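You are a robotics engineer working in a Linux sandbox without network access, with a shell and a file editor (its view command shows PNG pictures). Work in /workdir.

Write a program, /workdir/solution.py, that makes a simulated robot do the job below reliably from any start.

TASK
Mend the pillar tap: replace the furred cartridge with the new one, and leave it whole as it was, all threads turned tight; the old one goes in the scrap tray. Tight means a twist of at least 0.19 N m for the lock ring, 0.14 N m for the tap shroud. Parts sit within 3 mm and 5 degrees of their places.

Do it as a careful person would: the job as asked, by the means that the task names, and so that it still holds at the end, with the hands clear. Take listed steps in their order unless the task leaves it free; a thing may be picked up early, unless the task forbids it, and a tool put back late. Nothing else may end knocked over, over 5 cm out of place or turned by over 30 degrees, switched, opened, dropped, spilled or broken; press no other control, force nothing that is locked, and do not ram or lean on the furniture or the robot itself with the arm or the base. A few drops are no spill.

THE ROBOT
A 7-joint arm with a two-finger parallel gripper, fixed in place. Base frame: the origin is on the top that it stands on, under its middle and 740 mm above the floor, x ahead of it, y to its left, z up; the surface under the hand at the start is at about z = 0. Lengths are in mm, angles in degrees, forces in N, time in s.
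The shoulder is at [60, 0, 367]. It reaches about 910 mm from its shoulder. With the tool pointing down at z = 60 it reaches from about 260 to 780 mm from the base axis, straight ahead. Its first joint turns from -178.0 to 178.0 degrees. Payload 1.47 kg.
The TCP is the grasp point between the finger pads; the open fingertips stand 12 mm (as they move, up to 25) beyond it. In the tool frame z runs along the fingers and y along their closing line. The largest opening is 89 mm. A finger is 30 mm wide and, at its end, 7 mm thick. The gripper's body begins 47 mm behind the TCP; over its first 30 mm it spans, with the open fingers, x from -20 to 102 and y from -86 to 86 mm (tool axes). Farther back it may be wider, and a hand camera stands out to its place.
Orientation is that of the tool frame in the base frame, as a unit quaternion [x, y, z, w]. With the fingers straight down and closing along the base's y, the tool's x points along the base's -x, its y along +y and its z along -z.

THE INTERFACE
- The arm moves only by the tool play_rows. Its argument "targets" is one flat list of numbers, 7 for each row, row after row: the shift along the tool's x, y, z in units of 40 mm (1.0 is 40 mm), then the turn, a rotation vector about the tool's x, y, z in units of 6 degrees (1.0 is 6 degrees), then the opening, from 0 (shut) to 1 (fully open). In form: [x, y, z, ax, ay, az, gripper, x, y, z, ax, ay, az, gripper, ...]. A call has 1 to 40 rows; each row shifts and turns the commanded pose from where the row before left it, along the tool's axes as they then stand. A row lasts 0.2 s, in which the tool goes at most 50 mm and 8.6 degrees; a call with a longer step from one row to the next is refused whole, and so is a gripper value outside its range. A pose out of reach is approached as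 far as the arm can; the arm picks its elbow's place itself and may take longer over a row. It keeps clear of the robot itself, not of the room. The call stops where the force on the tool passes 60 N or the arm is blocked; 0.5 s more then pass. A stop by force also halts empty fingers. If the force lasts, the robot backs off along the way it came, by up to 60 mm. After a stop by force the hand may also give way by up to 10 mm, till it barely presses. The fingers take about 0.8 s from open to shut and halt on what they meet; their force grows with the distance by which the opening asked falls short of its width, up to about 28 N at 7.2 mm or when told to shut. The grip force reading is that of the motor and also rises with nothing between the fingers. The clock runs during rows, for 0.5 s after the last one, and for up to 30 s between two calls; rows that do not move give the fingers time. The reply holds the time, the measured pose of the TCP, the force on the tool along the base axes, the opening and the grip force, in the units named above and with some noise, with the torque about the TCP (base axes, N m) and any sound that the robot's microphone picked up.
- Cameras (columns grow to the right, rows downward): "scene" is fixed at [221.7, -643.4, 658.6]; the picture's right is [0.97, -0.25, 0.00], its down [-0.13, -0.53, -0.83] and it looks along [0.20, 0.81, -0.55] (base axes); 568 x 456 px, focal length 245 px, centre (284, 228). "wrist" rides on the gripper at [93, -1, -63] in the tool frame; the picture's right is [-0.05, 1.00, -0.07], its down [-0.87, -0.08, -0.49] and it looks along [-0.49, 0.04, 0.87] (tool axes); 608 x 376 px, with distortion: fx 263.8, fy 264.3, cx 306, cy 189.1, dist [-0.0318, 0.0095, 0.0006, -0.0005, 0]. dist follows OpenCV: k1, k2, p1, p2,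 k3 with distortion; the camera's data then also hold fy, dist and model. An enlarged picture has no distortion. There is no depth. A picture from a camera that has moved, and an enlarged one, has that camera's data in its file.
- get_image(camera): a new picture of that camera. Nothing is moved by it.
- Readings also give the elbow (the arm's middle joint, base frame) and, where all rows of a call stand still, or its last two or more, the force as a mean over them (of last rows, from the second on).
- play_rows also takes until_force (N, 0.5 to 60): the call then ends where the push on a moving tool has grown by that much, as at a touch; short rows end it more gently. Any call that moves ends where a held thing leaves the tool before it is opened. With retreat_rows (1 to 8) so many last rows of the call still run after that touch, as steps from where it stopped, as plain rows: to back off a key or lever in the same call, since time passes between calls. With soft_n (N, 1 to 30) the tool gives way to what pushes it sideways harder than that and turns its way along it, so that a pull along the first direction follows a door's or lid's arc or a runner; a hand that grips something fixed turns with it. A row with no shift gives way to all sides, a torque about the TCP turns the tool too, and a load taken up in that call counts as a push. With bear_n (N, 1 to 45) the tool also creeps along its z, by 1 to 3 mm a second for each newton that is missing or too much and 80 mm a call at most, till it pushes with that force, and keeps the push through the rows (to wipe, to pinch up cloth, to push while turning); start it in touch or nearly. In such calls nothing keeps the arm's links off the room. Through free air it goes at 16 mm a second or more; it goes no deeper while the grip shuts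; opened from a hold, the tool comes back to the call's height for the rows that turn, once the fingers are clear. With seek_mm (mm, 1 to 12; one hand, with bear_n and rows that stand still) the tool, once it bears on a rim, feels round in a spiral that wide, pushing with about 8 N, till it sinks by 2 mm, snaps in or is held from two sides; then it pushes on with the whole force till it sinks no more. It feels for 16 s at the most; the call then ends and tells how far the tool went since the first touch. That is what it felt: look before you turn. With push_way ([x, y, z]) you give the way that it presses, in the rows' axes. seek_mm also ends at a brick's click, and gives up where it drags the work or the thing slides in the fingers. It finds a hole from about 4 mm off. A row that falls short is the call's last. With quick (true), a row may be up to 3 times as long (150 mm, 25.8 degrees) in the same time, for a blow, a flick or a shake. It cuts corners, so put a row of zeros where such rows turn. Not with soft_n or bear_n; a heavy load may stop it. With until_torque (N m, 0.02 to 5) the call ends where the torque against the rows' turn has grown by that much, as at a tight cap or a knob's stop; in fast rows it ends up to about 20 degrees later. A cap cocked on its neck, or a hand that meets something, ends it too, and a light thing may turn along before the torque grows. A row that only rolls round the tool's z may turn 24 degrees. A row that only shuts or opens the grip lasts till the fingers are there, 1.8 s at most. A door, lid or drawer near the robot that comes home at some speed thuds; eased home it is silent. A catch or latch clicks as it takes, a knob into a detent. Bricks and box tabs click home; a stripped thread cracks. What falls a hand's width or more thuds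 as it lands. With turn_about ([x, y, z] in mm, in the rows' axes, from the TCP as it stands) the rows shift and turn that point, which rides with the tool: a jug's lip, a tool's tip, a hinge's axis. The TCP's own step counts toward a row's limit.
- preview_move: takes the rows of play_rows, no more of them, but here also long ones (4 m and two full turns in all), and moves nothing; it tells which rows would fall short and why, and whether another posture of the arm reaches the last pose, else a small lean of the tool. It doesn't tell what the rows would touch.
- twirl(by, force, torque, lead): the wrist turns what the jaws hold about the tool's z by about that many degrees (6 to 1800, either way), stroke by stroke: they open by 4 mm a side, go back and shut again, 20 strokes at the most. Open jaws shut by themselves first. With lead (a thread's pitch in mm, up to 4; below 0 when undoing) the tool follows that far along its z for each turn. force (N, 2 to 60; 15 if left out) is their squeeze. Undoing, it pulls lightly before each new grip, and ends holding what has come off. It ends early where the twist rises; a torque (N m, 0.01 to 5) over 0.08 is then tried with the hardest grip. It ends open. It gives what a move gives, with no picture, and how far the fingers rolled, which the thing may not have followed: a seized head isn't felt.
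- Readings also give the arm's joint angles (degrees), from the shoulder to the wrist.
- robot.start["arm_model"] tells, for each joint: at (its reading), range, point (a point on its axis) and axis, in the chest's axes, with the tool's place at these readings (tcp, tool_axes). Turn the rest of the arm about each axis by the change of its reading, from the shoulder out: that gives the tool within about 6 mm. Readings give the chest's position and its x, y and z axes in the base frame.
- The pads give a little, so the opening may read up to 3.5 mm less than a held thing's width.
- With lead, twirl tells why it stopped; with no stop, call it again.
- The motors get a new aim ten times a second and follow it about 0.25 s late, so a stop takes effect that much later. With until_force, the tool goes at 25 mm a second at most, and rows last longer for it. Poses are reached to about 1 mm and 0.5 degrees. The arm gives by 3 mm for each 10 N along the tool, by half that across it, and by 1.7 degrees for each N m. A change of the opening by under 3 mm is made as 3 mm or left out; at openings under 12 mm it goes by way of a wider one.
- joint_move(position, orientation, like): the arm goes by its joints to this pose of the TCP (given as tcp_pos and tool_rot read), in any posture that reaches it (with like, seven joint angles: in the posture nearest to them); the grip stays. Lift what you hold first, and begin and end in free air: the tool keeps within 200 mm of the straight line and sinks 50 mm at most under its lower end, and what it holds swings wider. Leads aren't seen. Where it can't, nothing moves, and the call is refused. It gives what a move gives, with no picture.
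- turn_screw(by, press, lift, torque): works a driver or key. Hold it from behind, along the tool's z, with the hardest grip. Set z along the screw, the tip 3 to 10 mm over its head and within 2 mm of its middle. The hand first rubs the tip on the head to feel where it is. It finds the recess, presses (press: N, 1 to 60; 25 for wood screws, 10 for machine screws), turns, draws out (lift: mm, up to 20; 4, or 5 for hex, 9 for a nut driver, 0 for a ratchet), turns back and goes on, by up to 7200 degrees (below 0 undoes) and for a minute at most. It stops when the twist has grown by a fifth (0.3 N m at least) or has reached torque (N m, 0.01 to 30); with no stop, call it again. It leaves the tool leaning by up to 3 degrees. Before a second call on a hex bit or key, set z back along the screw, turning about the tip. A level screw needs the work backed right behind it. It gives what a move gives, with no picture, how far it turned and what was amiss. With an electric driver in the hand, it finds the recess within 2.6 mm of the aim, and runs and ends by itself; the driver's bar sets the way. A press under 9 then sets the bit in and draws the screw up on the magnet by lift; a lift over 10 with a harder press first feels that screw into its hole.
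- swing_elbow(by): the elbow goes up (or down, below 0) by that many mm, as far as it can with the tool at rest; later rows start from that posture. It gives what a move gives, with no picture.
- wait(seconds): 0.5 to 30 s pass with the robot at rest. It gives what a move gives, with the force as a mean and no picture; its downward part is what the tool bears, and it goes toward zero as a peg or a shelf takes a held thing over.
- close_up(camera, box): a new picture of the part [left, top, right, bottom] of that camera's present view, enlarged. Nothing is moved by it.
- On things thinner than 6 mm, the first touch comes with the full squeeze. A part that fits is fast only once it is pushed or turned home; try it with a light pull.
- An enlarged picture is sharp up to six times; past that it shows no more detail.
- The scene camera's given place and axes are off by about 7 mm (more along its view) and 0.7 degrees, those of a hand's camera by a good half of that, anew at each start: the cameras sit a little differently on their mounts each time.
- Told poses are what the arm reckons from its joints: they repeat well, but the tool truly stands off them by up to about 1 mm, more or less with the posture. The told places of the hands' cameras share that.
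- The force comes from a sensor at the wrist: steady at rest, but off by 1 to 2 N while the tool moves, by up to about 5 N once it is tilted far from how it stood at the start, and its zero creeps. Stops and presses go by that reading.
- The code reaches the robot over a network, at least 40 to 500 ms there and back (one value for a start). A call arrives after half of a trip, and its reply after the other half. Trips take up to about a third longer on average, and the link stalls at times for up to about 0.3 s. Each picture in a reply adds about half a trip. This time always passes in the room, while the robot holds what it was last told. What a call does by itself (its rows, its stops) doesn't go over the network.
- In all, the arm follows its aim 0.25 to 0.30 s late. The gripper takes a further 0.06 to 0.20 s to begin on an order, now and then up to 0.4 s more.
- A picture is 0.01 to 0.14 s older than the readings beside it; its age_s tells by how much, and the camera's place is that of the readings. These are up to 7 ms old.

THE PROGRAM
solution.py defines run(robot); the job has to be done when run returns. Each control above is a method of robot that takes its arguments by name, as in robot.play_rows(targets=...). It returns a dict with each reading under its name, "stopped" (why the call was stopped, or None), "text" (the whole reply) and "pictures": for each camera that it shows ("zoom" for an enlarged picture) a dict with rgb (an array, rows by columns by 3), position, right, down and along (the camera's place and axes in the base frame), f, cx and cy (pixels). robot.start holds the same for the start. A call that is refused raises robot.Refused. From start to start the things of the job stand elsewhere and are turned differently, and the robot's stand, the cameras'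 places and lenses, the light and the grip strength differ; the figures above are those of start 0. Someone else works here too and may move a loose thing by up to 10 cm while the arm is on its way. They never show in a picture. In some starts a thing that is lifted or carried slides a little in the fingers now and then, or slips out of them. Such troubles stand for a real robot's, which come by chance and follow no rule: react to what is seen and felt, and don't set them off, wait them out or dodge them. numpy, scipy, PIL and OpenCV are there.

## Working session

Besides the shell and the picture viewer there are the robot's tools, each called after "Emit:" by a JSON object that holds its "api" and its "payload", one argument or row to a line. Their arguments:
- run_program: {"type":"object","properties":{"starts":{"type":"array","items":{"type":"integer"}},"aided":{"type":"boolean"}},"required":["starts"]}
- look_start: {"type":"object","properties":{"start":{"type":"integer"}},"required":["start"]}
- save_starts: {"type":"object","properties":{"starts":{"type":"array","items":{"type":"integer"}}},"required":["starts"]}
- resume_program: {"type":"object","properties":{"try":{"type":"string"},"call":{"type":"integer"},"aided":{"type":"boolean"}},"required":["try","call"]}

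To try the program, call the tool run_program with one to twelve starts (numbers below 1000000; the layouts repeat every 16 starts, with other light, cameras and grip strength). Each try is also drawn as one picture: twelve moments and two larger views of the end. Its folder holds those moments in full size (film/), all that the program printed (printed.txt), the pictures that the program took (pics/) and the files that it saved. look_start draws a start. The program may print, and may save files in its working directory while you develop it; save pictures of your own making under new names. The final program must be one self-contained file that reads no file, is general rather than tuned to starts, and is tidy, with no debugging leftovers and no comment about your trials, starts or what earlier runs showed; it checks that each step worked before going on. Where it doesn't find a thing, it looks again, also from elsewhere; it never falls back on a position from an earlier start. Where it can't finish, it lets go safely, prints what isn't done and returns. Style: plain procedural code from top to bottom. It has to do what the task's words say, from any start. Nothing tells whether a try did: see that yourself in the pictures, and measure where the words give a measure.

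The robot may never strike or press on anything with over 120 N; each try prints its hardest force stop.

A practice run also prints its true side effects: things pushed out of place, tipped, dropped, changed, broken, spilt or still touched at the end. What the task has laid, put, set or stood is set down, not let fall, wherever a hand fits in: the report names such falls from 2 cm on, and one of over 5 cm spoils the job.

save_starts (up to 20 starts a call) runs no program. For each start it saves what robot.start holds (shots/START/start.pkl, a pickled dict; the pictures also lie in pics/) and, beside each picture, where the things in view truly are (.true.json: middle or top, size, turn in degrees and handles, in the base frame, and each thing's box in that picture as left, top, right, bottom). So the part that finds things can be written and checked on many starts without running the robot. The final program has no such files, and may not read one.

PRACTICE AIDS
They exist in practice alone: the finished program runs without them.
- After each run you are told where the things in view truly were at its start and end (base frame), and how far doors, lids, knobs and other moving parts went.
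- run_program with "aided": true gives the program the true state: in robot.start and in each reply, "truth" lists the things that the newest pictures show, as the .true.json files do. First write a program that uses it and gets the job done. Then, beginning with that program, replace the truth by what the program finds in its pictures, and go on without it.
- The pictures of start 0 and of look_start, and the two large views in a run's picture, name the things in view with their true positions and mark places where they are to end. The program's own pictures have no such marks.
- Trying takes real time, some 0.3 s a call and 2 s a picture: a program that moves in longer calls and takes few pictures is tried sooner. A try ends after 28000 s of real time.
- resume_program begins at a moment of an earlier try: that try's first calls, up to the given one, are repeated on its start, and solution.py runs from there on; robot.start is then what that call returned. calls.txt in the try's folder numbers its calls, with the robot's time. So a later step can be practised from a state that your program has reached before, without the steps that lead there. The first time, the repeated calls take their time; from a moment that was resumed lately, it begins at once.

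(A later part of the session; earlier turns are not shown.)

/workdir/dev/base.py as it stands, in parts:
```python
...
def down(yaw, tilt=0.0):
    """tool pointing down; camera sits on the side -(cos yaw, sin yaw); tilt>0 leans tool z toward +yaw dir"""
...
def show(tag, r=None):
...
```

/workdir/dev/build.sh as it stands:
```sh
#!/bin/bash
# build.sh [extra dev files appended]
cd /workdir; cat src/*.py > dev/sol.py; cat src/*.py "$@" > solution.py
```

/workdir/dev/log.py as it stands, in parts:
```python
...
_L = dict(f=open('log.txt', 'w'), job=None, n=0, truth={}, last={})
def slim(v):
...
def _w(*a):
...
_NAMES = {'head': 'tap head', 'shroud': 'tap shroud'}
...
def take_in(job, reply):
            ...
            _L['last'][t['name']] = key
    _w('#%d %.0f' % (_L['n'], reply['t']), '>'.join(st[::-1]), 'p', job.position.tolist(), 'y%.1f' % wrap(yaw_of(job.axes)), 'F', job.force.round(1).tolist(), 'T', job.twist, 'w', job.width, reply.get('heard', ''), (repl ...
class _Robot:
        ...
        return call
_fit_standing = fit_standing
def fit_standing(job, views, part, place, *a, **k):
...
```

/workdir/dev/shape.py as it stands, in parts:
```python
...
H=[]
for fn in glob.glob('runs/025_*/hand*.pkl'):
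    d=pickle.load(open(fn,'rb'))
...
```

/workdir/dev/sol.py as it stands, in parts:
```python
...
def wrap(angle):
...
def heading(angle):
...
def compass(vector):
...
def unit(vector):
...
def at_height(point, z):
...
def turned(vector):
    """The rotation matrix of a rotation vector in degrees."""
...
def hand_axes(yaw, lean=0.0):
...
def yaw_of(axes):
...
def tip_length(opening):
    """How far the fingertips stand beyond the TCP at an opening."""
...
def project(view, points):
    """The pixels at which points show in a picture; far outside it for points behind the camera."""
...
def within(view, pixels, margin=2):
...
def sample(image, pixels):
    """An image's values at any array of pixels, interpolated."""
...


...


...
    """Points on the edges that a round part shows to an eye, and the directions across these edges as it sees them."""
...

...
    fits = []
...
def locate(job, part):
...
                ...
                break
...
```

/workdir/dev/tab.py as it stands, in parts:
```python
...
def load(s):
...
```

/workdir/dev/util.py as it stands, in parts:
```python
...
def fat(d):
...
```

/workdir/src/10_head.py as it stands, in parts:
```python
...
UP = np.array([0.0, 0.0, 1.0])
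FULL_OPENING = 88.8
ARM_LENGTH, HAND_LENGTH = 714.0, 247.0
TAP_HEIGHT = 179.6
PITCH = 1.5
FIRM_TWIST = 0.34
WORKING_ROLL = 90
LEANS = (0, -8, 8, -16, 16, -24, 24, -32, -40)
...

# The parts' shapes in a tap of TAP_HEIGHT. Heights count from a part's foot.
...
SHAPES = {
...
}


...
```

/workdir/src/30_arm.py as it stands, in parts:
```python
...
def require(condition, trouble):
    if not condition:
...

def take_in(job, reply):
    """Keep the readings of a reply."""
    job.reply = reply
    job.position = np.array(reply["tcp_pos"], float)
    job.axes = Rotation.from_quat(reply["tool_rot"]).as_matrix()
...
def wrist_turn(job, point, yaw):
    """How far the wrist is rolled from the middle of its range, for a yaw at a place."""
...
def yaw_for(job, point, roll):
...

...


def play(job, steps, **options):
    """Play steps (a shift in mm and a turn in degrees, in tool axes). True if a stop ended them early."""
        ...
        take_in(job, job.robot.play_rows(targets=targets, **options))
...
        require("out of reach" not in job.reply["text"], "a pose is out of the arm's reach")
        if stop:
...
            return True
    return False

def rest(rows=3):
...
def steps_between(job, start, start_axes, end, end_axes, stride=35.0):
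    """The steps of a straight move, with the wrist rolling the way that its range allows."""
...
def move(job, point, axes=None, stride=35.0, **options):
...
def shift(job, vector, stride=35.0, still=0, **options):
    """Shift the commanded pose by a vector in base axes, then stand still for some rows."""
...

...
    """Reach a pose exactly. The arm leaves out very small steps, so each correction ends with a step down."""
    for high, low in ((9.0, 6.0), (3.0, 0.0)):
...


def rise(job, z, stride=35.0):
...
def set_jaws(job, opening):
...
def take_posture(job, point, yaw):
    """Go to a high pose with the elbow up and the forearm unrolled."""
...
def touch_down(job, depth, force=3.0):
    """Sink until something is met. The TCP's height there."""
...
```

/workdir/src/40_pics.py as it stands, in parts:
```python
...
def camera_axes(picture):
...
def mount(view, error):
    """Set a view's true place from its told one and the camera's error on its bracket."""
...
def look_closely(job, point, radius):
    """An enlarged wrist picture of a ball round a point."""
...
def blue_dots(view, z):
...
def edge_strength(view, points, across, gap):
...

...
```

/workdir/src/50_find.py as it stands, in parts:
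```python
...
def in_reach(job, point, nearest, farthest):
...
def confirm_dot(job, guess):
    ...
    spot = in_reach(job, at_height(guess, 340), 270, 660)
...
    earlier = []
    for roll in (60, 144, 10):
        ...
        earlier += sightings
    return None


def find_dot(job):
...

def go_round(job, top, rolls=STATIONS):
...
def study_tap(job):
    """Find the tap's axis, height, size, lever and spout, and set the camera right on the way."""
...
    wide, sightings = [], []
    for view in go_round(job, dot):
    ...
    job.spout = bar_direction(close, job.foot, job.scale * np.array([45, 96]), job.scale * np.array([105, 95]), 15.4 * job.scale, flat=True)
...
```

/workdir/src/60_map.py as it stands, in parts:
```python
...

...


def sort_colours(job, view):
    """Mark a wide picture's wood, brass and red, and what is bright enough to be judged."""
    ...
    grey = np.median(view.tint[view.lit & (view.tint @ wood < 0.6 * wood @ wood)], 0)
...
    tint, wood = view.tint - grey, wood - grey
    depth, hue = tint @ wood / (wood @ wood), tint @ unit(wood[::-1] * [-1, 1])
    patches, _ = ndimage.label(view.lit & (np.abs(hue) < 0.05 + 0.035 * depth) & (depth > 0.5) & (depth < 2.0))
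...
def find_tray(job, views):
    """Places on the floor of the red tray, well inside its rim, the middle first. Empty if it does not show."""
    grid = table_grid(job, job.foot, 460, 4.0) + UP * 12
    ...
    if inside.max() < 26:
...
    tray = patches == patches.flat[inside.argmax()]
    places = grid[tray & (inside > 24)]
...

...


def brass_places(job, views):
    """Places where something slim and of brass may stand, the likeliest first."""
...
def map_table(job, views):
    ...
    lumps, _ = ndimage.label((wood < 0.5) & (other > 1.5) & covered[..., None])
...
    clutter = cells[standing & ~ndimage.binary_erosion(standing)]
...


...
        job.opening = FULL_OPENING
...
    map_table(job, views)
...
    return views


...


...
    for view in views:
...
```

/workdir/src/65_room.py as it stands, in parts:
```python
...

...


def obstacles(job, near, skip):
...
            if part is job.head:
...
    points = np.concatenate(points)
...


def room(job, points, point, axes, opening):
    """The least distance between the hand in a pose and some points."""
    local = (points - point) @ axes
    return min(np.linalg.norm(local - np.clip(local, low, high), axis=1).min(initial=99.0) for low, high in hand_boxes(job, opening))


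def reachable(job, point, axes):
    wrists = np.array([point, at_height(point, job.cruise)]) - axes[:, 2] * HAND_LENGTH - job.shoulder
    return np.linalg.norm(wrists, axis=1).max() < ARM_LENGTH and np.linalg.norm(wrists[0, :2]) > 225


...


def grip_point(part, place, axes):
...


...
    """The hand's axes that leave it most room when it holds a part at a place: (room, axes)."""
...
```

```bash
cd /workdir && python - <<'E'
import re
def sub(fn, old, new, count=1):
    s=open(fn).read(); assert old in s, (fn, old); open(fn,'w').write(s.replace(old,new) if count==0 else s.replace(old,new,count))
s=open('src/10_head.py').read()
s=s[:s.index('LEANS = ')]+'''LEANS = (0, -8, 8, -16, 16, -24, 24, -32, -40)
FORWARD, BACKWARD = 30, -60
SURE_LIKENESS, LEAST_LIKENESS = 0.40, 0.28

# The parts' shapes in a tap of TAP_HEIGHT. Heights count from a part's foot.
#   seat: how high the foot sits in the tap; draw: how far it has to rise to be free; tight: its thread's twist in N m
#   body: cylinders (radius, from, to); rims: circular edges (radius, height)
#   holds, best first, and the holds when lying and upturned: (width, height of the pinch, its offset on the pads)
SHAPES = {
    "head": dict(seat=145.4, draw=22, tight=0, body=[(23.5, 0, 30), (22.3, 30, 33.2)],
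                 rims=[(23.5, 0), (20, 0), (22.42, 33.2), (8, 34)],
                 holds=[(47.2, 10, 0)], lying=(47.2, 12, 4), upturned=(47.2, 12, 0)),
    "shroud": dict(seat=111.5, draw=12, tight=0.14, body=[(23, 0, 29), (21.7, 29, 32.7)],
                   rims=[(23, 0), (19.5, 0), (21.75, 31.8), (8.85, 32.7)],
                   holds=[(46.1, 10, 0)], lying=(46.1, 18, 0), upturned=(46.1, 16, 0)),
    "lock ring": dict(seat=121.0, draw=12, tight=0.19, body=[(18.35, 0, 15.25)],
                      rims=[(18.35, 0), (15, 0), (18.35, 15.25), (8.5, 15.25)],
                      holds=[(36.8, 7.5, 0)], lying=(36.8, 13, -6), upturned=(36.8, 3, 2)),
    "cartridge": dict(seat=101.0, draw=34, tight=0, body=[(9.2, 0, 9.65), (10.2, 9.65, 31.3), (7.5, 31.3, 46), (3.4, 46, 63.45)],
                      rims=[(9.2, 0), (10.2, 9.65), (10.2, 31.3), (7.5, 31.3), (7.5, 46), (3.4, 46), (3.4, 63.45)],
                      holds=[(16, 39.5, 0), (7.6, 56, 0), (7.6, 56, 7), (7.6, 56, -7)], lying=(21, 26, 9), upturned=(21, 20, 0)),
}


class Mishap(RuntimeError):
    """A step went wrong in a way that another attempt may mend."""
'''
open('src/10_head.py','w').write(s)

sub('src/30_arm.py','        raise RuntimeError(trouble)','        raise Mishap(trouble)')
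sub('src/30_arm.py','''def play(job''','''def near_side(job):
    """The sign of the wrist's present roll."""
    return 1 if wrist_turn(job, job.position, yaw_of(job.axes)) > 0 else -1


def play(job''')
sub('src/30_arm.py','''        require("out of reach" not in job.reply["text"], "a pose is out of the arm's reach")
        if job.reply["stopped"]:
            require(options and "limit" not in job.reply["stopped"], "the arm was stopped: " + job.reply["stopped"])
            return True
''','''        stop = job.reply["stopped"] or ""
        if job.held is not None:
            require("left the tool" not in stop and job.width > job.held.width - 3.5, f"the {job.held.name} slipped")
        require("out of reach" not in job.reply["text"], "a pose is out of the arm's reach")
        if stop:
            if "limit" in stop or not options:
                raise RuntimeError("the arm was " + stop)
            return True
''')
sub('src/30_arm.py','''def arrive(job, point, axes, stride=35.0):
    """Reach a pose exactly. The arm leaves out very small steps, so each correction ends with a step down."""
    point = np.asarray(point, float)
    for high, low in ((9.0, 6.0), (3.0, 0.0)):
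        steps = steps_between(job, job.position, job.axes, point + UP * high, axes, stride)
        play(job, steps + [np.r_[axes.T @ UP * (low - high), 0, 0, 0]])
''','''def arrive(job, point, axes, **options):
    """Reach a pose exactly. The arm leaves out very small steps, so each correction ends with a step down."""
    for high, low in ((9.0, 6.0), (3.0, 0.0)):
        steps = steps_between(job, job.position, job.axes, point + UP * high, axes)
        require(not play(job, steps + [np.r_[axes.T @ UP * (low - high), 0, 0, 0]], **options), "something is in the hand's way")
''')
sub('src/50_find.py','    side = 1 if wrist_turn(job, job.position, yaw_of(job.axes)) > 0 else -1\n','    side = near_side(job)\n',0)
sub('src/50_find.py','''def go_round(job, top):
    """Carry the camera round the tap, high up, yielding at each of five stations."""
    side = near_side(job)
    for roll in side * np.array([144, 72, 0, -72, -144]):
''','''def go_round(job, top, rolls=(144, 72, 0, -72, -144)):
    """Carry the camera round the tap, high up, yielding a wide picture at each station."""
    for roll in near_side(job) * np.array(rolls):
''')
sub('src/50_find.py','''and set the camera right on the way. Gives the wide pictures."""
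    dot = find_dot(job)
''','''and set the camera right on the way."""
    dot = job.survey_middle = find_dot(job)
''')
sub('src/50_find.py','''    return [mount(view, job.camera_error) for view in wide]''','''    job.survey = [mount(view, job.camera_error) for view in wide]''')

sub('src/60_map.py','''def sort_colours(job, view):''','''def is_red(tint, grey, wood):
    tint, wood = tint - grey, wood - grey
    return tint[..., 0] > max(0.36, wood[0] + 0.16) - 0.55 * np.minimum(tint[..., 1], 0)


def sort_colours(job, view):''')
sub('src/60_map.py','''    tint, wood = view.tint - grey, wood - grey
    depth''','''    view.colours, view.red = (grey, wood), is_red(view.tint, grey, wood)
    tint, wood = view.tint - grey, wood - grey
    depth''')
sub('src/60_map.py','''    view.red = tint[..., 0] > max(0.36, wood[0] + 0.16) - 0.55 * np.minimum(tint[..., 1], 0)
''','')
sub('src/60_map.py','''the middle first. None if it does not show."""''','''the middle first. Empty if it does not show."""''')
sub('src/60_map.py','''        return None
    tray =''','''        return np.zeros((0, 3))
    tray =''')
sub('src/60_map.py','''def brass_places''','''def from_tray(job, points):
    """How far points are from the inner part of the tray's floor."""
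    return cKDTree(job.tray[:, :2]).query(points[..., :2])[0]


def brass_places''')
s=open('src/60_map.py').read()
s=s[:s.index('    standing = np.isin')]+'''    size = np.bincount(lumps.ravel())[lumps]
    standing = np.isin(lumps, lumps[:, :, :3]) & (size > np.where(np.isin(lumps, lumps[:, :, 9]), 60, 200)) & (lumps > 0)
    job.brass, job.tray = brass_places(job, views), find_tray(job, views)
    clutter = cells[standing & ~ndimage.binary_erosion(standing)]
    rim = job.grid[np.abs(from_tray(job, job.grid) - 24) < 5] + UP * 23
    job.clutter = np.concatenate([clutter[from_tray(job, clutter) > 45], rim])


def survey_again(job):
    """Map the table anew, from the stations of the first survey. Gives the pictures."""
    rise(job, job.top[2] + 200)
    if job.held is None:
        job.opening = FULL_OPENING
    views = list(go_round(job, job.survey_middle))
    map_table(job, views)
    if not len(job.tray):
        map_table(job, views + list(go_round(job, job.top + UP * 30, BETWEEN_STATIONS)))
    return views


def resting(job, points):
    """The places under points on which a thing would rest: the table, the tray's floor or the tap's base."""
    offsets = (points - job.foot) / job.scale
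    on_base = (np.abs(offsets @ heading(job.lever)) < 41) & (np.abs(offsets @ heading(job.lever + 90)) < 61)
    level = job.foot[2] + 43 * job.scale * on_base + 4 * (from_tray(job, points) < 22)
    return np.concatenate([points[..., :2], np.expand_dims(level, -1)], -1)


def changed_places(job):
    """The places where something has turned up since the first survey, the plainest first."""
    views = survey_again(job)
    grid, score = resting(job, table_grid(job, job.foot, 480, 3.0)), 0
    for view in views:
        first = min(job.survey, key=lambda old: np.linalg.norm(old.position - view.position))
        now, then = project(view, grid + UP * 12), project(first, grid + UP * 12)
        seen = within(view, now, 14) & within(first, then, 14)
        change = sample(view.shade, now) - sample(first.shade, then)
        change = np.linalg.norm(change - np.median(change[seen], 0), axis=-1)
        score = score + seen * (change > 0.2) * sample(np.float32(view.brass | ~(view.wood | view.red)), now)
    score = ndimage.uniform_filter(score, 5)
    peaks = (score == ndimage.maximum_filter(score, 21)) & (score > 1.2)
    places = []
    for place in grid[peaks][np.argsort(-score[peaks])]:
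        if all(np.linalg.norm(place - other) > 30 for other in places):
            places.append(place)
    return places
'''
open('src/60_map.py','w').write(s)
sub('src/10_head.py','FORWARD, BACKWARD','STATIONS, BETWEEN_STATIONS = (144, 72, 0, -72, -144), (108, 36, -36, -108)\nFORWARD, BACKWARD')
sub('src/50_find.py','rolls=(144, 72, 0, -72, -144)','rolls=STATIONS')

s=open('src/65_room.py').read()
s=s[:s.index('def obstacles')]+'''def on_tap(job, points):
    return np.linalg.norm((points - job.foot)[..., :2], axis=-1) < 30


def obstacles(job, near, skip):
    """The points of all that stands near a place, but for one part and the pillar that it may sit on."""
    points = [job.tap, job.clutter[np.linalg.norm(job.clutter - skip.place - UP * 25, axis=1) > 30]]
    for part in job.parts.values():
        if part is not skip:
            points.append(outline(part, part.place, part.axis, part.place + (1, 1, 999))[0])
            if part is job.head:
                points.append(part.place + heading(part.lever) * np.arange(20, 66, 4)[:, None] + UP * part.height)
    points = np.concatenate(points)
    return points[(np.linalg.norm((points - near)[:, :2], axis=1) < 330) & ~(on_tap(job, points) & on_tap(job, near))]


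def room(job, points, point, axes, opening):
    """The least distance between the hand in a pose and some points."""
    local = (points - point) @ axes
    return min(np.linalg.norm(local - np.clip(local, low, high), axis=1).min(initial=99.0) for low, high in hand_boxes(job, opening))


def reachable(job, point, axes):
    wrists = np.array([point, at_height(point, job.cruise)]) - axes[:, 2] * HAND_LENGTH - job.shoulder
    return np.linalg.norm(wrists, axis=1).max() < ARM_LENGTH and np.linalg.norm(wrists[0, :2]) > 225


def held_axis(part, axes):
    """The direction from a held part's foot to its top."""
    return axes @ hand_axes(0, part.lean)[2]


def grip_point(part, place, axes):
    """Where the TCP is when the hand holds a part that rests at a place, with the fingers' corners above that place."""
    axis, tip = held_axis(part, axes), tip_length(part.width)
    point = foot_of(part, place, axis) + axis * part.pinch - axes @ [part.aside, 0, tip - 5]
    return at_height(point, max(point[2], place[2] + 1.5 + np.abs(axes[2]) @ [15, 0, tip]))


def best_pose(job, part, place, lean, yaws=None):
    """The hand's axes that leave it most room when it holds a part at a place: (room, axes)."""
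    points, best = obstacles(job, place, part), (-9.0, None)
    for yaw in [yaw_for(job, place, roll) for roll in range(-150, 151, 10)] if yaws is None else yaws:
        axes = hand_axes(yaw, lean)
        point, roll = grip_point(part, place, axes), wrist_turn(job, place, yaw)
        free_wrist = 75 < abs(roll) < 125 and np.linalg.norm((place - job.shoulder)[:2]) > 420
        if (free_wrist if lean in (FORWARD, BACKWARD) else abs(roll) < 156) and reachable(job, point, axes):
            gap = min(30.0, room(job, points, point, axes, part.opening)) - abs(roll - WORKING_ROLL) / 200
            best = max(best, (gap, axes), key=lambda option: option[0])
    return best


def setting_lean(part):
    """The hand's lean for setting a held part down. One that was taken leaning FORWARD comes down a quarter turn on."""
    return (part.lean - BACKWARD) % 90 + BACKWARD


def free_spot(job, part):
    """A bare spot near the tap on which to set a part, and the hand's axes for it. A fallen part gets more room."""
    fallen = abs(part.lean) > 45
    distance = np.linalg.norm((job.grid - job.shoulder)[..., :2], axis=-1)
    spots = job.grid[(job.bare > 45) & (distance > (450 if fallen else 310)) & (distance < 640)]
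    taken = cKDTree(np.concatenate([obstacles(job, job.foot + (40, 0, 0), part), job.clutter])[:, :2])
    gaps = taken.query(spots[:, :2])[0]
    cost = np.linalg.norm(spots - job.foot - heading(job.lever) * 40, axis=1) + 9 * np.maximum(0, (150 if fallen else 80) - gaps)
    for spot in spots[np.argsort(cost)][::3]:
        if np.linalg.norm((obstacles(job, spot, part) - spot)[:, :2], axis=1).min(initial=99.0) > (78 if part is job.head else 55):
            gap, axes = best_pose(job, part, spot, setting_lean(part))
            if gap > 25:
                return spot, axes
    raise RuntimeError(f"there is no free spot for the {part.name}")


def tray_spot(job, part):
    """A spot in the tray on which to set a held part, and the hand's axes for it. None if there is none."""
    for spot in job.tray[::6]:
        gap, axes = best_pose(job, part, spot, setting_lean(part))
        if gap > 6 and from_tray(job, spot + np.outer([-0.5, 0.5], held_axis(part, axes)) * part.height).max() < 8:
            return spot, axes
    return None


def travel(job, point, axes):
    """Go to a pose over a point, high enough to pass over all that stands on the way."""
    start, way = job.position[:2], (point - job.position)[:2]
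    share = np.clip((job.clutter[:, :2] - start) @ way / max(1.0, way @ way), 0, 1)
    passed = np.linalg.norm(job.clutter[:, :2] - start - share[:, None] * way, axis=1) < 60
    height = max(job.cruise, job.clutter[passed, 2].max(initial=0.0) + 75)
    rise(job, height, 25)
    if abs(job.reply["joint angles"][4]) > 110:
        rise(job, job.cruise + 150, 25)
        take_posture(job, in_reach(job, job.position, 300, 600), yaw_for(job, job.position, WORKING_ROLL * near_side(job)))
    move(job, at_height(point, height), axes, 25)
'''
open('src/65_room.py','w').write(s)
E
cat > src/70_parts.py <<'E'


# ---------------------------------------------------------------- seeing the parts

def use_hold(part, hold, lean):
    """Choose where the fingers take a part, and how far they lean against its axis."""
    (part.width, part.pinch, part.aside), part.lean = hold, lean
    part.grip, part.opening = part.pinch + tip_length(part.width) - 5, part.width + 13


def new_part(job, name, shape):
    part = SimpleNamespace(**{key: np.multiply(value, job.scale) for key, value in SHAPES[shape].items()})
    part.name, part.tight, part.seat = name, SHAPES[shape]["tight"], job.foot + UP * part.seat
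    part.place, part.axis, part.lever = part.seat, UP, job.lever
    part.radius, part.height = part.body[:, 0].max(), part.body[-1, 2]
    use_hold(part, part.holds[0], 0)
    return part


def foot_of(part, place, axis):
    """The foot of a part that stands, lies or is upturned with its middle over a place."""
    return place + UP * (part.height / 2 if abs(axis[2]) > 0.5 else part.radius) - axis * part.height / 2


def outline(part, place, axis, eye):
    """Points on the edges that a round part shows to an eye, and the directions across these edges as it sees them."""
    foot = foot_of(part, place, axis)
    side = unit(np.cross(axis, eye - foot))
    points, along = [], []
    for radius, z in part.rims:
        angles = np.linspace(0, 2 * np.pi, int(8 + radius), endpoint=False)[:, None]
        out = np.cross(side, axis) * np.cos(angles) + side * np.sin(angles)
        points.append(foot + axis * z + out * radius)
        along.append(np.cross(axis, out))
    for radius, low, high in part.body:
        for out in (side, -side):
            points.append(foot + axis * np.arange(low + 2, high - 1, 4)[:, None] + out * radius)
            along.append(np.tile(axis, (len(points[-1]), 1)))
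    points, along = np.concatenate(points), np.concatenate(along)
    sight = unit(eye - points)
    path = (points - foot)[:, None] + sight[:, None] * np.geomspace(1, 60, 14)[:, None]
    height, distance = path @ axis, np.linalg.norm(np.cross(path, axis), axis=-1)
    hidden = np.any([(distance < radius - 0.2) & (height > low) & (height < high) for radius, low, high in part.body], (0, 2))
    return points[~hidden], unit(np.cross(along, sight))[~hidden]


def likeness(views, part, places, axis, gap):
    """How well a part's outline meets the pictures' edges, for each of some places."""
    total, middle = 0, places.mean(0)
    for view in views:
        points, across = outline(part, middle, axis, view.position)
        total = total + edge_strength(view, points + (places - middle)[:, None], across, gap).mean(1)
    return total / len(views)


def best_fit(views, part, places, axes, gap):
    """The best of some places and axes for a part: (likeness, place, axis)."""
    places = places.reshape(-1, 3)
    scores = np.array([likeness(views, part, places, axis, gap) for axis in axes])
    axis, place = np.unravel_index(scores.argmax(), scores.shape)
    return scores.max(), places[place], axes[axis]


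def fit_loose(job, views, part, near):
    """How a part rests near a place, be it upright, upturned or on its side: (likeness, place, axis)."""
    fits = []
    for axes in ([UP], [-UP], [heading(angle) for angle in range(0, 180, 9)], [heading(angle) for angle in range(180, 360, 9)]):
        place = near
        for reach, step, gap, turn in ((24, 2.0, 1.4, 3), (2, 0.5, 0.8, 1), (0.6, 0.15, 0.5, 0)):
            _, place, axis = fit = best_fit(views, part, resting(job, table_grid(job, place, reach, step)), axes, gap)
            axes = [turned(UP * turn * k) @ axis for k in range(-2, 3)][:len(axes)]
        fits.append(fit)
    return max(fits, key=lambda fit: fit[0])


def fit_on_tap(views, part):
    """How high a part sits on the tap: (likeness, place, axis)."""
    _, place, _ = best_fit(views, part, part.seat + np.mgrid[-6:7:1.5, -6:7:1.5, -1:37:1.0].T, [UP], 1.0)
    return best_fit(views, part, place + np.mgrid[-1:1.1:0.25, -1:1.1:0.25, -1.5:1.6:0.25].T, [UP], 0.5)


def sight_part(job, part, near):
    """Look at a place from three sides for a part. Gives its likeness, place, axis and lever there."""
    middle = part.seat + UP * part.height if on_tap(job, near) else resting(job, near) + UP * 18
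    views = []
    for roll in near_side(job) * np.array([110, 0, -110]):
        spot = in_reach(job, near - heading(yaw_for(job, near, roll)) * 25, 270, 670)
        travel(job, spot, hand_axes(yaw_for(job, spot, roll)))
        play(job, rest(1))
        views.append(look_closely(job, middle, 65))
    score, place, axis = fit_on_tap(views, part) if on_tap(job, near) else fit_loose(job, views, part, near)
    top = foot_of(part, place, axis) + axis * part.rims[-1, 1]
    dotted = any(np.linalg.norm(dot - top) < 8 for view in views for dot, _ in blue_dots(view, top[2]))
    if axis[2] > 0.5 and dotted != (part is job.head):
        score *= 0.7
    return score, place, axis, lever_direction(job, views, top, axis) if part is job.head else 0.0


def locate(job, part):
    """Find a part: where it was last, else wherever the table has changed, else on the tap."""
    best = sight_part(job, part, part.place)
    if best[0] < SURE_LIKENESS:
        others = np.array([other.place for other in job.parts.values() if other is not part])
        places = changed_places(job) + list(job.brass[:3] if part is job.new else [])
        for place in [place for place in places if np.linalg.norm(others - place, axis=1).min() > 25][:6] + [job.foot]:
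            best = max(best, sight_part(job, part, place), key=lambda sighting: sighting[0])
            if best[0] >= SURE_LIKENESS:
                break
    require(best[0] >= LEAST_LIKENESS, f"the {part.name} is not to be seen")
    _, part.place, part.axis, part.lever = best


def still_there(job, part):
    """Whether a part still shows where it was found."""
    view = look_closely(job, part.place + UP * part.radius, 50)
    score, place, _ = best_fit([view], part, part.place + np.mgrid[-8:8.1:0.5, -8:8.1:0.5, 0:1].T, [part.axis], 0.6)
    return score > LEAST_LIKENESS and np.linalg.norm(place - part.place) < 3


def tray_shows(job, spot):
    """Whether the tray's red shows all round a spot."""
    view = look_closely(job, spot, 50)
    pixels = project(view, [spot + heading(angle) * 19 for angle in range(0, 360, 10)])
    return is_red(sample(view.tint, pixels), *np.median([old.colours for old in job.survey], 0)).mean() > 0.6
E
cat > src/80_work.py <<'E'


# ---------------------------------------------------------------- gripping

def grasp(job, part):
    play(job, rest(3))
    job.tare = job.force
    set_jaws(job, 0)
    require(abs(job.width - part.width) < 2.5, f"the {part.name} is not in the fingers")
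    job.held = part


def let_go(job, part):
    job.held = None
    set_jaws(job, part.opening)


def grip_options(job, part):
    """The ways to take a part as it rests, best first: (hold, lean against the part, the hand's lean, its yaws or None)."""
    yaws = None
    if abs(part.axis[2]) < 0.5:
        ways = [(FORWARD, 1)] + [(lean, way) for lean in LEANS for way in (1, -1)]
        return [(part.lying, lean - 90 * way, lean, [compass(-way * part.axis)]) for lean, way in ways]
    if part.axis[2] < 0:
        if part is job.head:
            yaws = part.lever + np.arange(150, 211, 10)
        return [(part.upturned, lean - 180, lean, yaws) for lean in (FORWARD,) + LEANS]
    if part is job.head:
        yaws = [part.lever + turn for turn in (180, 170, 190, 160, 200, 150, 210, 0, -15, 15, -30, 30)
                if abs(wrist_turn(job, job.foot, job.lever + turn)) < 152]
    elif part.tight and on_tap(job, part.place):
        yaws = [yaw_for(job, job.foot, -WORKING_ROLL)]
    return [(hold, lean, lean, yaws) for lean in LEANS for hold in part.holds]


def ready(job, part):
    """Whether a part, held as it is, can go straight to where it belongs."""
    if part is job.old:
        return tray_spot(job, part) is not None
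    return part.lean == 0 and part.pinch == part.holds[0, 1]


def choose_hold(job, part):
    """Choose how to take a part, if possible so that it is ready for its place. Gives the hand's axes."""
    for least, direct in ((8, True), (8, False), (3, False)):
        for hold, against, lean, yaws in grip_options(job, part):
            use_hold(part, hold, against)
            gap, axes = best_pose(job, part, part.place, lean, yaws)
            if gap > least and (not direct or ready(job, part)):
                return axes
    raise Mishap(f"the hand cannot get at the {part.name}")


# ---------------------------------------------------------------- taking parts up

def ease(job, step):
    """Take a step along the tap's axis, giving way to the sideways force. The force along the axis after it."""
    shift(job, UP * step + at_height(np.clip(0.2 * (job.force - job.tare), -1, 1), 0), still=2)
    return job.force[2] - job.tare[2]


def pull_out(job, part):
    top = job.position[2] + part.draw
    for _ in range(40):
        require(ease(job, 2.5) > -55, f"the {part.name} sits too fast")
        if job.position[2] > top:
            return
    raise Mishap(f"the {part.name} does not come out")


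def roll_hand(job, angle, step, lead=0.0, **options):
    """Roll the hand about its own axis, clockwise from above for positive angles, following a thread's lead."""
    count = int(np.ceil(abs(angle) / step))
    return play(job, [np.array([0, 0, lead / 360, 0, 0, 1]) * angle / count] * count, **options)


def regrip(job, part, roll, height):
    """Let go of a part on the tap, roll the wrist back and take hold again."""
    let_go(job, part)
    arrive(job, at_height(job.foot, height), hand_axes(yaw_for(job, job.foot, roll)))
    grasp(job, part)


def unscrew(job, part):
    """Undo a held part by half turns, until it follows a light pull."""
    height = job.position[2]
    for _ in range(14):
        roll_hand(job, -10, 2, PITCH)
        roll_hand(job, -170, 14, PITCH)
        height += PITCH / 2
        if all(ease(job, 2.0) > -2.5 for _ in range(3)):
            return
        regrip(job, part, -WORKING_ROLL, height)
    raise Mishap(f"the {part.name} does not come off its thread")


def pick_up(job, part):
    axes = choose_hold(job, part)
    point = grip_point(part, part.place, axes)
    job.opening = part.opening
    travel(job, point, axes)
    if not on_tap(job, part.place):
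        arrive(job, point + UP * 40, axes, until_force=GUARD)
        require(still_there(job, part), f"the {part.name} is no longer where it was")
    arrive(job, point, axes, until_force=GUARD)
    grasp(job, part)
    part.lever_in_hand = part.lever - yaw_of(job.axes)
    if not on_tap(job, part.place):
        rise(job, job.position[2] + 30, 15)
        return
    if part.tight and part.place[2] < part.seat[2] + 7:
        unscrew(job, part)
    pull_out(job, part)


# ---------------------------------------------------------------- setting parts down

def set_down(job, part, spot, axes):
    """Lower a part that hangs over a spot until it touches, and let go."""
    arrive(job, grip_point(part, spot, axes) + UP * 32, axes, until_force=GUARD)
    touch_down(job, 44)
    let_go(job, part)
    part.place, part.axis, part.lever = spot, held_axis(part, axes), yaw_of(job.axes) + part.lever_in_hand
    rise(job, job.cruise, 25)


def park(job, part):
    spot, axes = free_spot(job, part)
    travel(job, grip_point(part, spot, axes), axes)
    set_down(job, part, spot, axes)


def scrap(job, part):
    for _ in range(3):
        pose = tray_spot(job, part)
        require(pose is not None, "the tray is out of reach")
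        spot, axes = pose
        travel(job, grip_point(part, spot, axes), axes)
        arrive(job, grip_point(part, spot, axes) + UP * 55, axes, until_force=GUARD)
        if tray_shows(job, spot):
            set_down(job, part, spot, axes)
            if tray_shows(job, spot):
                return
        survey_again(job)
        require(job.held is not None, f"the {part.name} is not in the tray")
    raise Mishap("the tray is not where it was seen")


# ---------------------------------------------------------------- fitting parts to the tap

def proud(job, part):
    """How far a held part stands above its seat, if it has not slid in the fingers."""
    return job.position[2] - part.grip - part.seat[2]


def slid(job, part):
    """How far a held part has slid toward the fingertips, going by a picture."""
    slides = np.arange(-3, 18, 0.25)
    places = job.position + job.axes[:, 2] * (part.grip + slides[:, None])
    return slides[likeness([look_closely(job, places[0] + UP * part.height / 3, 45)], part, places, UP, 0.7).argmax()]


def lower_on(job, part, yaw, allowance):
    """Lower a held part onto the tap, feeling for the way where it catches. Gives how far above its seat it rests."""
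    point = part.seat + UP * (part.grip + 60)
    travel(job, point, hand_axes(yaw))
    arrive(job, point, hand_axes(yaw), until_force=GUARD)
    play(job, rest(3))
    job.tare, job.heard = job.force, ""
    for _ in range(4):
        touch_down(job, proud(job, part) + 6, 4.0)
        height = proud(job, part) - slid(job, part)
        if min(height, proud(job, part)) < allowance:
            return min(height, allowance)
        play(job, rest(10), bear_n=6, seek_mm=3)
        shift(job, UP * 2)
    raise Mishap(f"the {part.name} does not go down into its place")


def check_seated(job, part, allowance):
    """Let go of a part on the tap and see that it is in its place."""
    let_go(job, part)
    score, place, _, lever = sight_part(job, part, job.foot)
    require(score > LEAST_LIKENESS and np.linalg.norm(place - part.seat) < allowance, f"the {part.name} is not in its seat")
    require(part is not job.head or abs(wrap(lever - job.lever)) < allowance, "the lever does not point as it did")
    part.place, part.axis, part.lever = part.seat, UP, lever


def push_in(job, part):
    lower_on(job, part, yaw_for(job, job.foot, WORKING_ROLL), 27.5 * job.scale)
    require(any(ease(job, -2.5) > 40 for _ in range(30)) and proud(job, part) < 1, f"the {part.name} does not go into its socket")
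    while ease(job, 2.0) > 6:
        pass
    check_seated(job, part, 2.8)


def tighten(job, part):
    """Turn on in small steps. True once the thread stands firm, or the pads keep slipping at more than its twist."""
    twists = []
    while wrist_turn(job, job.foot, yaw_of(job.axes)) > -150 and (len(twists) < 4 or max(twists[-4:]) > 0.06):
        roll_hand(job, 1.5, 1.5)
        twists.append(job.twist)
        if job.twist > FIRM_TWIST or len(twists) >= 45 and np.median(twists[-15:]) > part.tight + 0.01:
            return True
    return False


def screw_on(job, part):
    high = lower_on(job, part, yaw_for(job, job.foot, WORKING_ROLL), 7.5)
    for stroke in range(20):
        regrip(job, part, WORKING_ROLL, part.seat[2] + part.grip + max(0, high - stroke * PITCH / 2))
        if roll_hand(job, 180, 10, bear_n=4, until_torque=0.12) and tighten(job, part):
            check_seated(job, part, 2.0)
            return
    raise Mishap(f"the {part.name} does not come tight")


def snap_on(job, part):
    """Put the head on with its lever as it was, and press it home with the shut fingertips."""
    lower_on(job, part, job.lever - part.lever_in_hand, 4.0)
    check_seated(job, part, 3.2)
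    set_jaws(job, 0)
    travel(job, job.top, job.axes)
    arrive(job, job.top + UP * (tip_length(0) + 10), job.axes, until_force=GUARD)
    play(job, rest(3))
    job.tare = job.force
    touch_down(job, 16)
    while "snap" not in job.heard and ease(job, -1.5) < 48:
        pass
    rise(job, job.top[2] + tip_length(0) + 22)
    require("snap" in job.heard or touch_down(job, 28) < job.top[2] + tip_length(0) + 0.7, "the head does not snap on")
    rise(job, job.cruise)
    check_seated(job, part, 4.0)
E
cat > src/90_run.py <<'E'


# ---------------------------------------------------------------- the job

def new_job(robot):
    start, picture = robot.start, robot.start["pictures"]["wrist"]
    job = SimpleNamespace(robot=robot, heard="", held=None, opening=FULL_OPENING, camera_error=np.zeros(6))
    take_in(job, start)
    job.shoulder = np.array(start["chest position"]) + np.array(start["arm_model"]["point"][1])
    job.camera = SimpleNamespace(place=job.axes.T @ (picture["position"] - job.position), axes=job.axes.T @ camera_axes(picture),
                                 f=picture["f"], centre=np.array([picture["cx"], picture["cy"]]),
                                 size=np.array(picture["rgb"].shape[1::-1]))
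    return job


def list_parts(job):
    job.parts = {name: new_part(job, name, name) for name in ("head", "shroud", "lock ring")}
    job.parts.update({name: new_part(job, name, "cartridge") for name in ("furred cartridge", "new cartridge")})
    job.head, _, job.ring, job.old, job.new = job.parts.values()
    job.new.place = at_height(job.brass[0], job.foot[2])


def study(job):
    """Find the tap, the tray and the new cartridge. A touch on the table tells the tap's size better than pictures do."""
    study_tap(job)
    job.cruise, job.tap = job.foot[2] + 245, tap_points(job)
    map_table(job, job.survey)
    if not len(job.tray) or not len(job.brass):
        rise(job, job.top[2] + 200)
        map_table(job, job.survey + list(go_round(job, job.top + UP * 30, BETWEEN_STATIONS)))
    require(len(job.tray), "the scrap tray was not found")
    require(len(job.brass), "the new cartridge was not found")
    list_parts(job)
    spot, axes = free_spot(job, job.ring)
    travel(job, spot, axes)
    arrive(job, spot + UP * (tip_length(0) + 10), axes, until_force=GUARD)
    job.foot[2] = job.grid[..., 2] = touch_down(job, 22) - tip_length(0)
    job.scale = (job.top[2] - job.foot[2]) / TAP_HEIGHT
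    list_parts(job)
    rise(job, job.cruise)


def recover(job, part):
    """After a mishap, keep a part that still hangs in the fingers and let go of one that the tap holds."""
    held, job.held = job.held, None
    play(job, rest(5))
    part.place = at_height(job.position, job.foot[2])
    if held is not None and job.width > 3 and not (on_tap(job, job.position) and proud(job, part) < 9):
        job.held, part.width = held, job.width
    else:
        let_go(job, part)


def carry(job, part, deliver):
    """Take up a part and deliver it. One that is held awkwardly is set down and taken anew, and so after a mishap."""
    mishaps = 0
    for attempt in range(16):
        try:
            if job.held is not None:
                park(job, part)
            if attempt or not on_tap(job, part.place):
                locate(job, part)
            pick_up(job, part)
            if deliver is park or ready(job, part):
                deliver(job, part)
                return
        except Mishap as mishap:
            mishaps += 1
            recover(job, part)
            if mishaps > 5:
                raise
            print("Trying again, as", mishap)
    raise RuntimeError(f"the {part.name} could not be taken the right way")


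def withdraw(job):
    """Set down what is still in the fingers and take the hand clear."""
    try:
        if job.held is not None:
            park(job, job.held)
    except (RuntimeError, job.robot.Refused):
        job.held = None
        shift(job, -UP * job.position[2], 5, until_force=3)
        set_jaws(job, job.width + 13)
    rise(job, 340)


def run(robot):
    job = new_job(robot)
    steps = [("take off the head", "head", park),
             ("unscrew the shroud", "shroud", park),
             ("unscrew the lock ring", "lock ring", park),
             ("put the furred cartridge in the scrap tray", "furred cartridge", scrap),
             ("push in the new cartridge", "new cartridge", push_in),
             ("screw the lock ring tight", "lock ring", screw_on),
             ("screw the shroud tight", "shroud", screw_on),
             ("snap on the head", "head", snap_on)]
    try:
        study(job)
        while steps:
            _, name, deliver = steps[0]
            carry(job, job.parts[name], deliver)
            steps.pop(0)
        print("The tap is mended.")
    except (RuntimeError, robot.Refused) as trouble:
        print(f"Stopped, as {trouble}. Not done: {'; '.join(step for step, _, _ in steps)}.")
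    try:
        withdraw(job)
    except (RuntimeError, robot.Refused) as trouble:
        print(f"The hand could not be taken clear, as {trouble}.")
E
python - <<'E'
fn='/workdir/src/40_pics.py'
s=open(fn).read()
s=s[:s.index('def lever_direction')]+'''def lever_direction(job, views, top, axis=UP):
    """The compass direction of the lever of a head whose top is at a given point."""
    start, end = job.scale * np.array([[28, -9.5], [55, -7.7]]) * [1, axis[2]]
    return bar_direction(views, top, start, end, 3.85 * job.scale)
'''
open(fn,'w').write(s)
E
dev/build.sh; cat > dev/t.py <<'E'
from util import *
import time
np.set_printoptions(suppress=True,precision=2,linewidth=170)
def J(d): return SimpleNamespace(scale=d['scale'],foot=d['foot'],lever=0,tray=np.zeros((0,3)))
for fn in sorted(glob.glob('runs/025_*/hand*.pkl')):
    d=pickle.load(open(fn,'rb')); v=fat(d['view']); p=new_part(J(d),d['name'],d['name'].replace('new ',''))
    sl=np.arange(-3,18,.25); sc=likeness([v],p,d['position']+d['axes'][:,2]*(p.grip+sl[:,None]),UP,.7)
    t=d['truth']; far=np.abs(sl-sl[sc.argmax()])>3
    print(fn[5:],d['name'],'slid',sl[sc.argmax()],'%.2f next %.2f'%(sc.max(),sc[far].max()))
for fn in sorted(glob.glob('runs/025_start[15]*/fit*.pkl')):
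    d=pickle.load(open(fn,'rb')); V=[fat(v) for v in d['views']]; job=J(d); job.foot=job.foot+[999,0,0]
    out=[]
    for n in SHAPES:
        p=new_part(job,n,n); t=time.time(); s,pl,ax=fit_loose(job,V,p,d['place']+[5,-7,0])
        out.append('%s %.2f z%+.0f d%.1f'%(n[:4],s,ax[2],np.linalg.norm(pl-d['place'])))
    print('%-14s'%d['name'],' | '.join(out),'%.1fs'%(time.time()-t))
E
python dev/t.py
```

```text
025_start11/hand0227.pkl new cartridge slid -0.75 0.75 next 0.68
025_start11/hand0288.pkl lock ring slid -0.75 0.80 next 0.49
025_start11/hand0345.pkl shroud slid -0.5 0.70 next 0.48
025_start11/hand0402.pkl head slid 0.25 0.58 next 0.38
025_start12/hand0251.pkl new cartridge slid 0.0 0.79 next 0.73
025_start12/hand0312.pkl lock ring slid 1.0 0.80 next 0.47
025_start12/hand0376.pkl shroud slid 0.5 0.67 next 0.38
025_start12/hand0431.pkl head slid 0.5 0.63 next 0.37
025_start4/hand0258.pkl new cartridge slid -0.25 0.71 next 0.66
025_start4/hand0325.pkl lock ring slid -0.5 0.85 next 0.56
025_start5/hand0242.pkl new cartridge slid -0.5 0.73 next 0.67
025_start5/hand0298.pkl lock ring slid 0.75 0.75 next 0.44
025_start5/hand0445.pkl shroud slid -0.5 0.66 next 0.42
025_start5/hand0492.pkl head slid 0.75 0.59 next 0.35
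new cartridge  head 0.29 z+0 d20.0 | shro 0.30 z+0 d19.0 | lock 0.42 z+0 d8.5 | cart 0.68 z+1 d0.4 1.1s
lock ring      head 0.28 z+0 d5.2 | shro 0.32 z+1 d5.1 | lock 0.75 z+1 d0.0 | cart 0.34 z+1 d10.0 1.0s
shroud         head 0.42 z+1 d0.4 | shro 0.64 z+1 d0.2 | lock 0.32 z+0 d8.7 | cart 0.36 z+1 d1.7 1.0s
head           head 0.60 z+1 d0.0 | shro 0.47 z+1 d0.6 | lock 0.31 z+0 d15.4 | cart 0.30 z-1 d18.3 0.9s
new cartridge  head 0.24 z+0 d19.0 | shro 0.26 z+0 d17.7 | lock 0.43 z+0 d7.8 | cart 0.74 z+1 d0.4 0.8s
new cartridge  head 0.24 z+0 d15.3 | shro 0.24 z+0 d15.0 | lock 0.42 z+0 d7.9 | cart 0.73 z+1 d0.5 0.9s
lock ring      head 0.26 z+0 d5.6 | shro 0.27 z+0 d4.9 | lock 0.76 z+1 d0.1 | cart 0.31 z+1 d9.1 0.9s
shroud         head 0.43 z+1 d0.5 | shro 0.63 z+1 d0.0 | lock 0.30 z+0 d6.5 | cart 0.31 z+1 d1.7 0.9s
head           head 0.61 z+1 d0.1 | shro 0.48 z+1 d0.4 | lock 0.31 z+0 d15.0 | cart 0.26 z+1 d0.4 0.8s
new cartridge  head 0.29 z+0 d25.2 | shro 0.32 z+0 d9.9 | lock 0.44 z+0 d8.7 | cart 0.69 z+1 d0.4 0.8s
new cartridge  head 0.22 z+0 d16.4 | shro 0.23 z+1 d1.5 | lock 0.35 z+0 d7.5 | cart 0.66 z+1 d0.1 0.9s
lock ring      head 0.27 z+1 d5.6 | shro 0.26 z+0 d4.8 | lock 0.68 z+1 d0.2 | cart 0.30 z+1 d9.7 0.9s
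shroud         head 0.42 z+1 d0.7 | shro 0.61 z+1 d0.2 | lock 0.30 z+0 d15.0 | cart 0.34 z+1 d1.4 0.9s
head           head 0.59 z+1 d0.2 | shro 0.45 z+1 d0.7 | lock 0.32 z+0 d15.7 | cart 0.26 z+1 d0.1 0.8s
```

```bash
cd /workdir && sed -i 's/^SURE_LIKENESS, LEAST_LIKENESS = .*/SURE_LIKENESS, LEAST_LIKENESS = 0.52, 0.34/; s/^WORKING_ROLL = 90/GUARD = 8.0\nWORKING_ROLL = 90/' src/10_head.py && python - <<'E'
s=open('dev/log.py').read()
s=s[:s.index('_fit_standing = ')]+'''_L['views'] = []
_look_closely = look_closely
def look_closely(*a):
    v = _look_closely(*a); _L['views'] = _L['views'][-2:] + [v]; return v
def _true(part):
    return _L['truth'].get(_NAMES.get(part.name, part.name), {})
def _state(job):
    return dict(scale=job.scale, foot=job.foot, lever=job.lever, spout=job.spout, tray=job.tray, top=job.top, shoulder=job.shoulder, camera=job.camera, cruise=job.cruise)
_sight_part = sight_part
def sight_part(job, part, near):
    out = _sight_part(job, part, near); t = _true(part)
    _w('SIGHT', part.name, np.round(near), '-> %.2f' % out[0], 'TAP %s' % np.round(out[1] - part.seat, 2) if on_tap(job, near) else np.round(out[1], 1), np.round(out[2], 2), 'lever %.1f' % wrap(out[3] - job.lever) if part is job.head else '', 'true', t.get('centre'), t.get('yaw'), t.get('tilt'))
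    pickle.dump(dict(views=[slim(v) for v in _L['views']], name=part.name, out=out, near=near, job=_state(job), truth=dict(_L['truth'])), open('sight%04d.pkl' % _L['n'], 'wb'))
    return out
_survey_again = survey_again
def survey_again(job):
    views = _survey_again(job)
    pickle.dump(dict(views=[slim(v) for v in views], first=[slim(v) for v in job.survey], job=_state(job), truth=dict(_L['truth'])), open('survey%04d.pkl' % _L['n'], 'wb'))
    return views
def _trace(name):
    f = globals()[name]
    def wrapped(job, *a):
        out = f(job, *a); _w(name.upper(), getattr(a[0], 'name', '') if a else '', np.round(out, 1).tolist() if name != 'choose_hold' else (a[0].lean, round(a[0].pinch), round(wrist_turn(job, a[0].place, yaw_of(out))))); return out
    globals()[name] = wrapped
for _n in ('slid', 'still_there', 'tray_shows', 'changed_places', 'choose_hold', 'lower_on', 'tighten'): _trace(_n)
_best_fit = best_fit
def best_fit(views, *a):
    out = _best_fit(views, *a)
    if len(views) == 1: _w('LAST LOOK %.2f' % out[0], np.round(out[1] - a[0].place, 1))
    return out
_run = run
def run(robot):
    try:
        _run(_Robot(robot))
    except Exception as e:
        import traceback
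        print('FAILED', repr(e), [f.name for f in traceback.extract_tb(e.__traceback__)][2:], traceback.extract_tb(e.__traceback__)[-1].lineno)
'''
s=s.replace("'T', job.twist,","'T', job.twist, 'J', [int(v) for v in np.array(reply['joint angles'])[[2, 4, 5, 6]]],")
open('dev/log.py','w').write(s)
E
dev/build.sh dev/log.py; python -m pyflakes dev/sol.py 2>&1 | head; python -c "import ast;ast.parse(open('solution.py').read())"
```

```text
python3.13: No module named pyflakes
```

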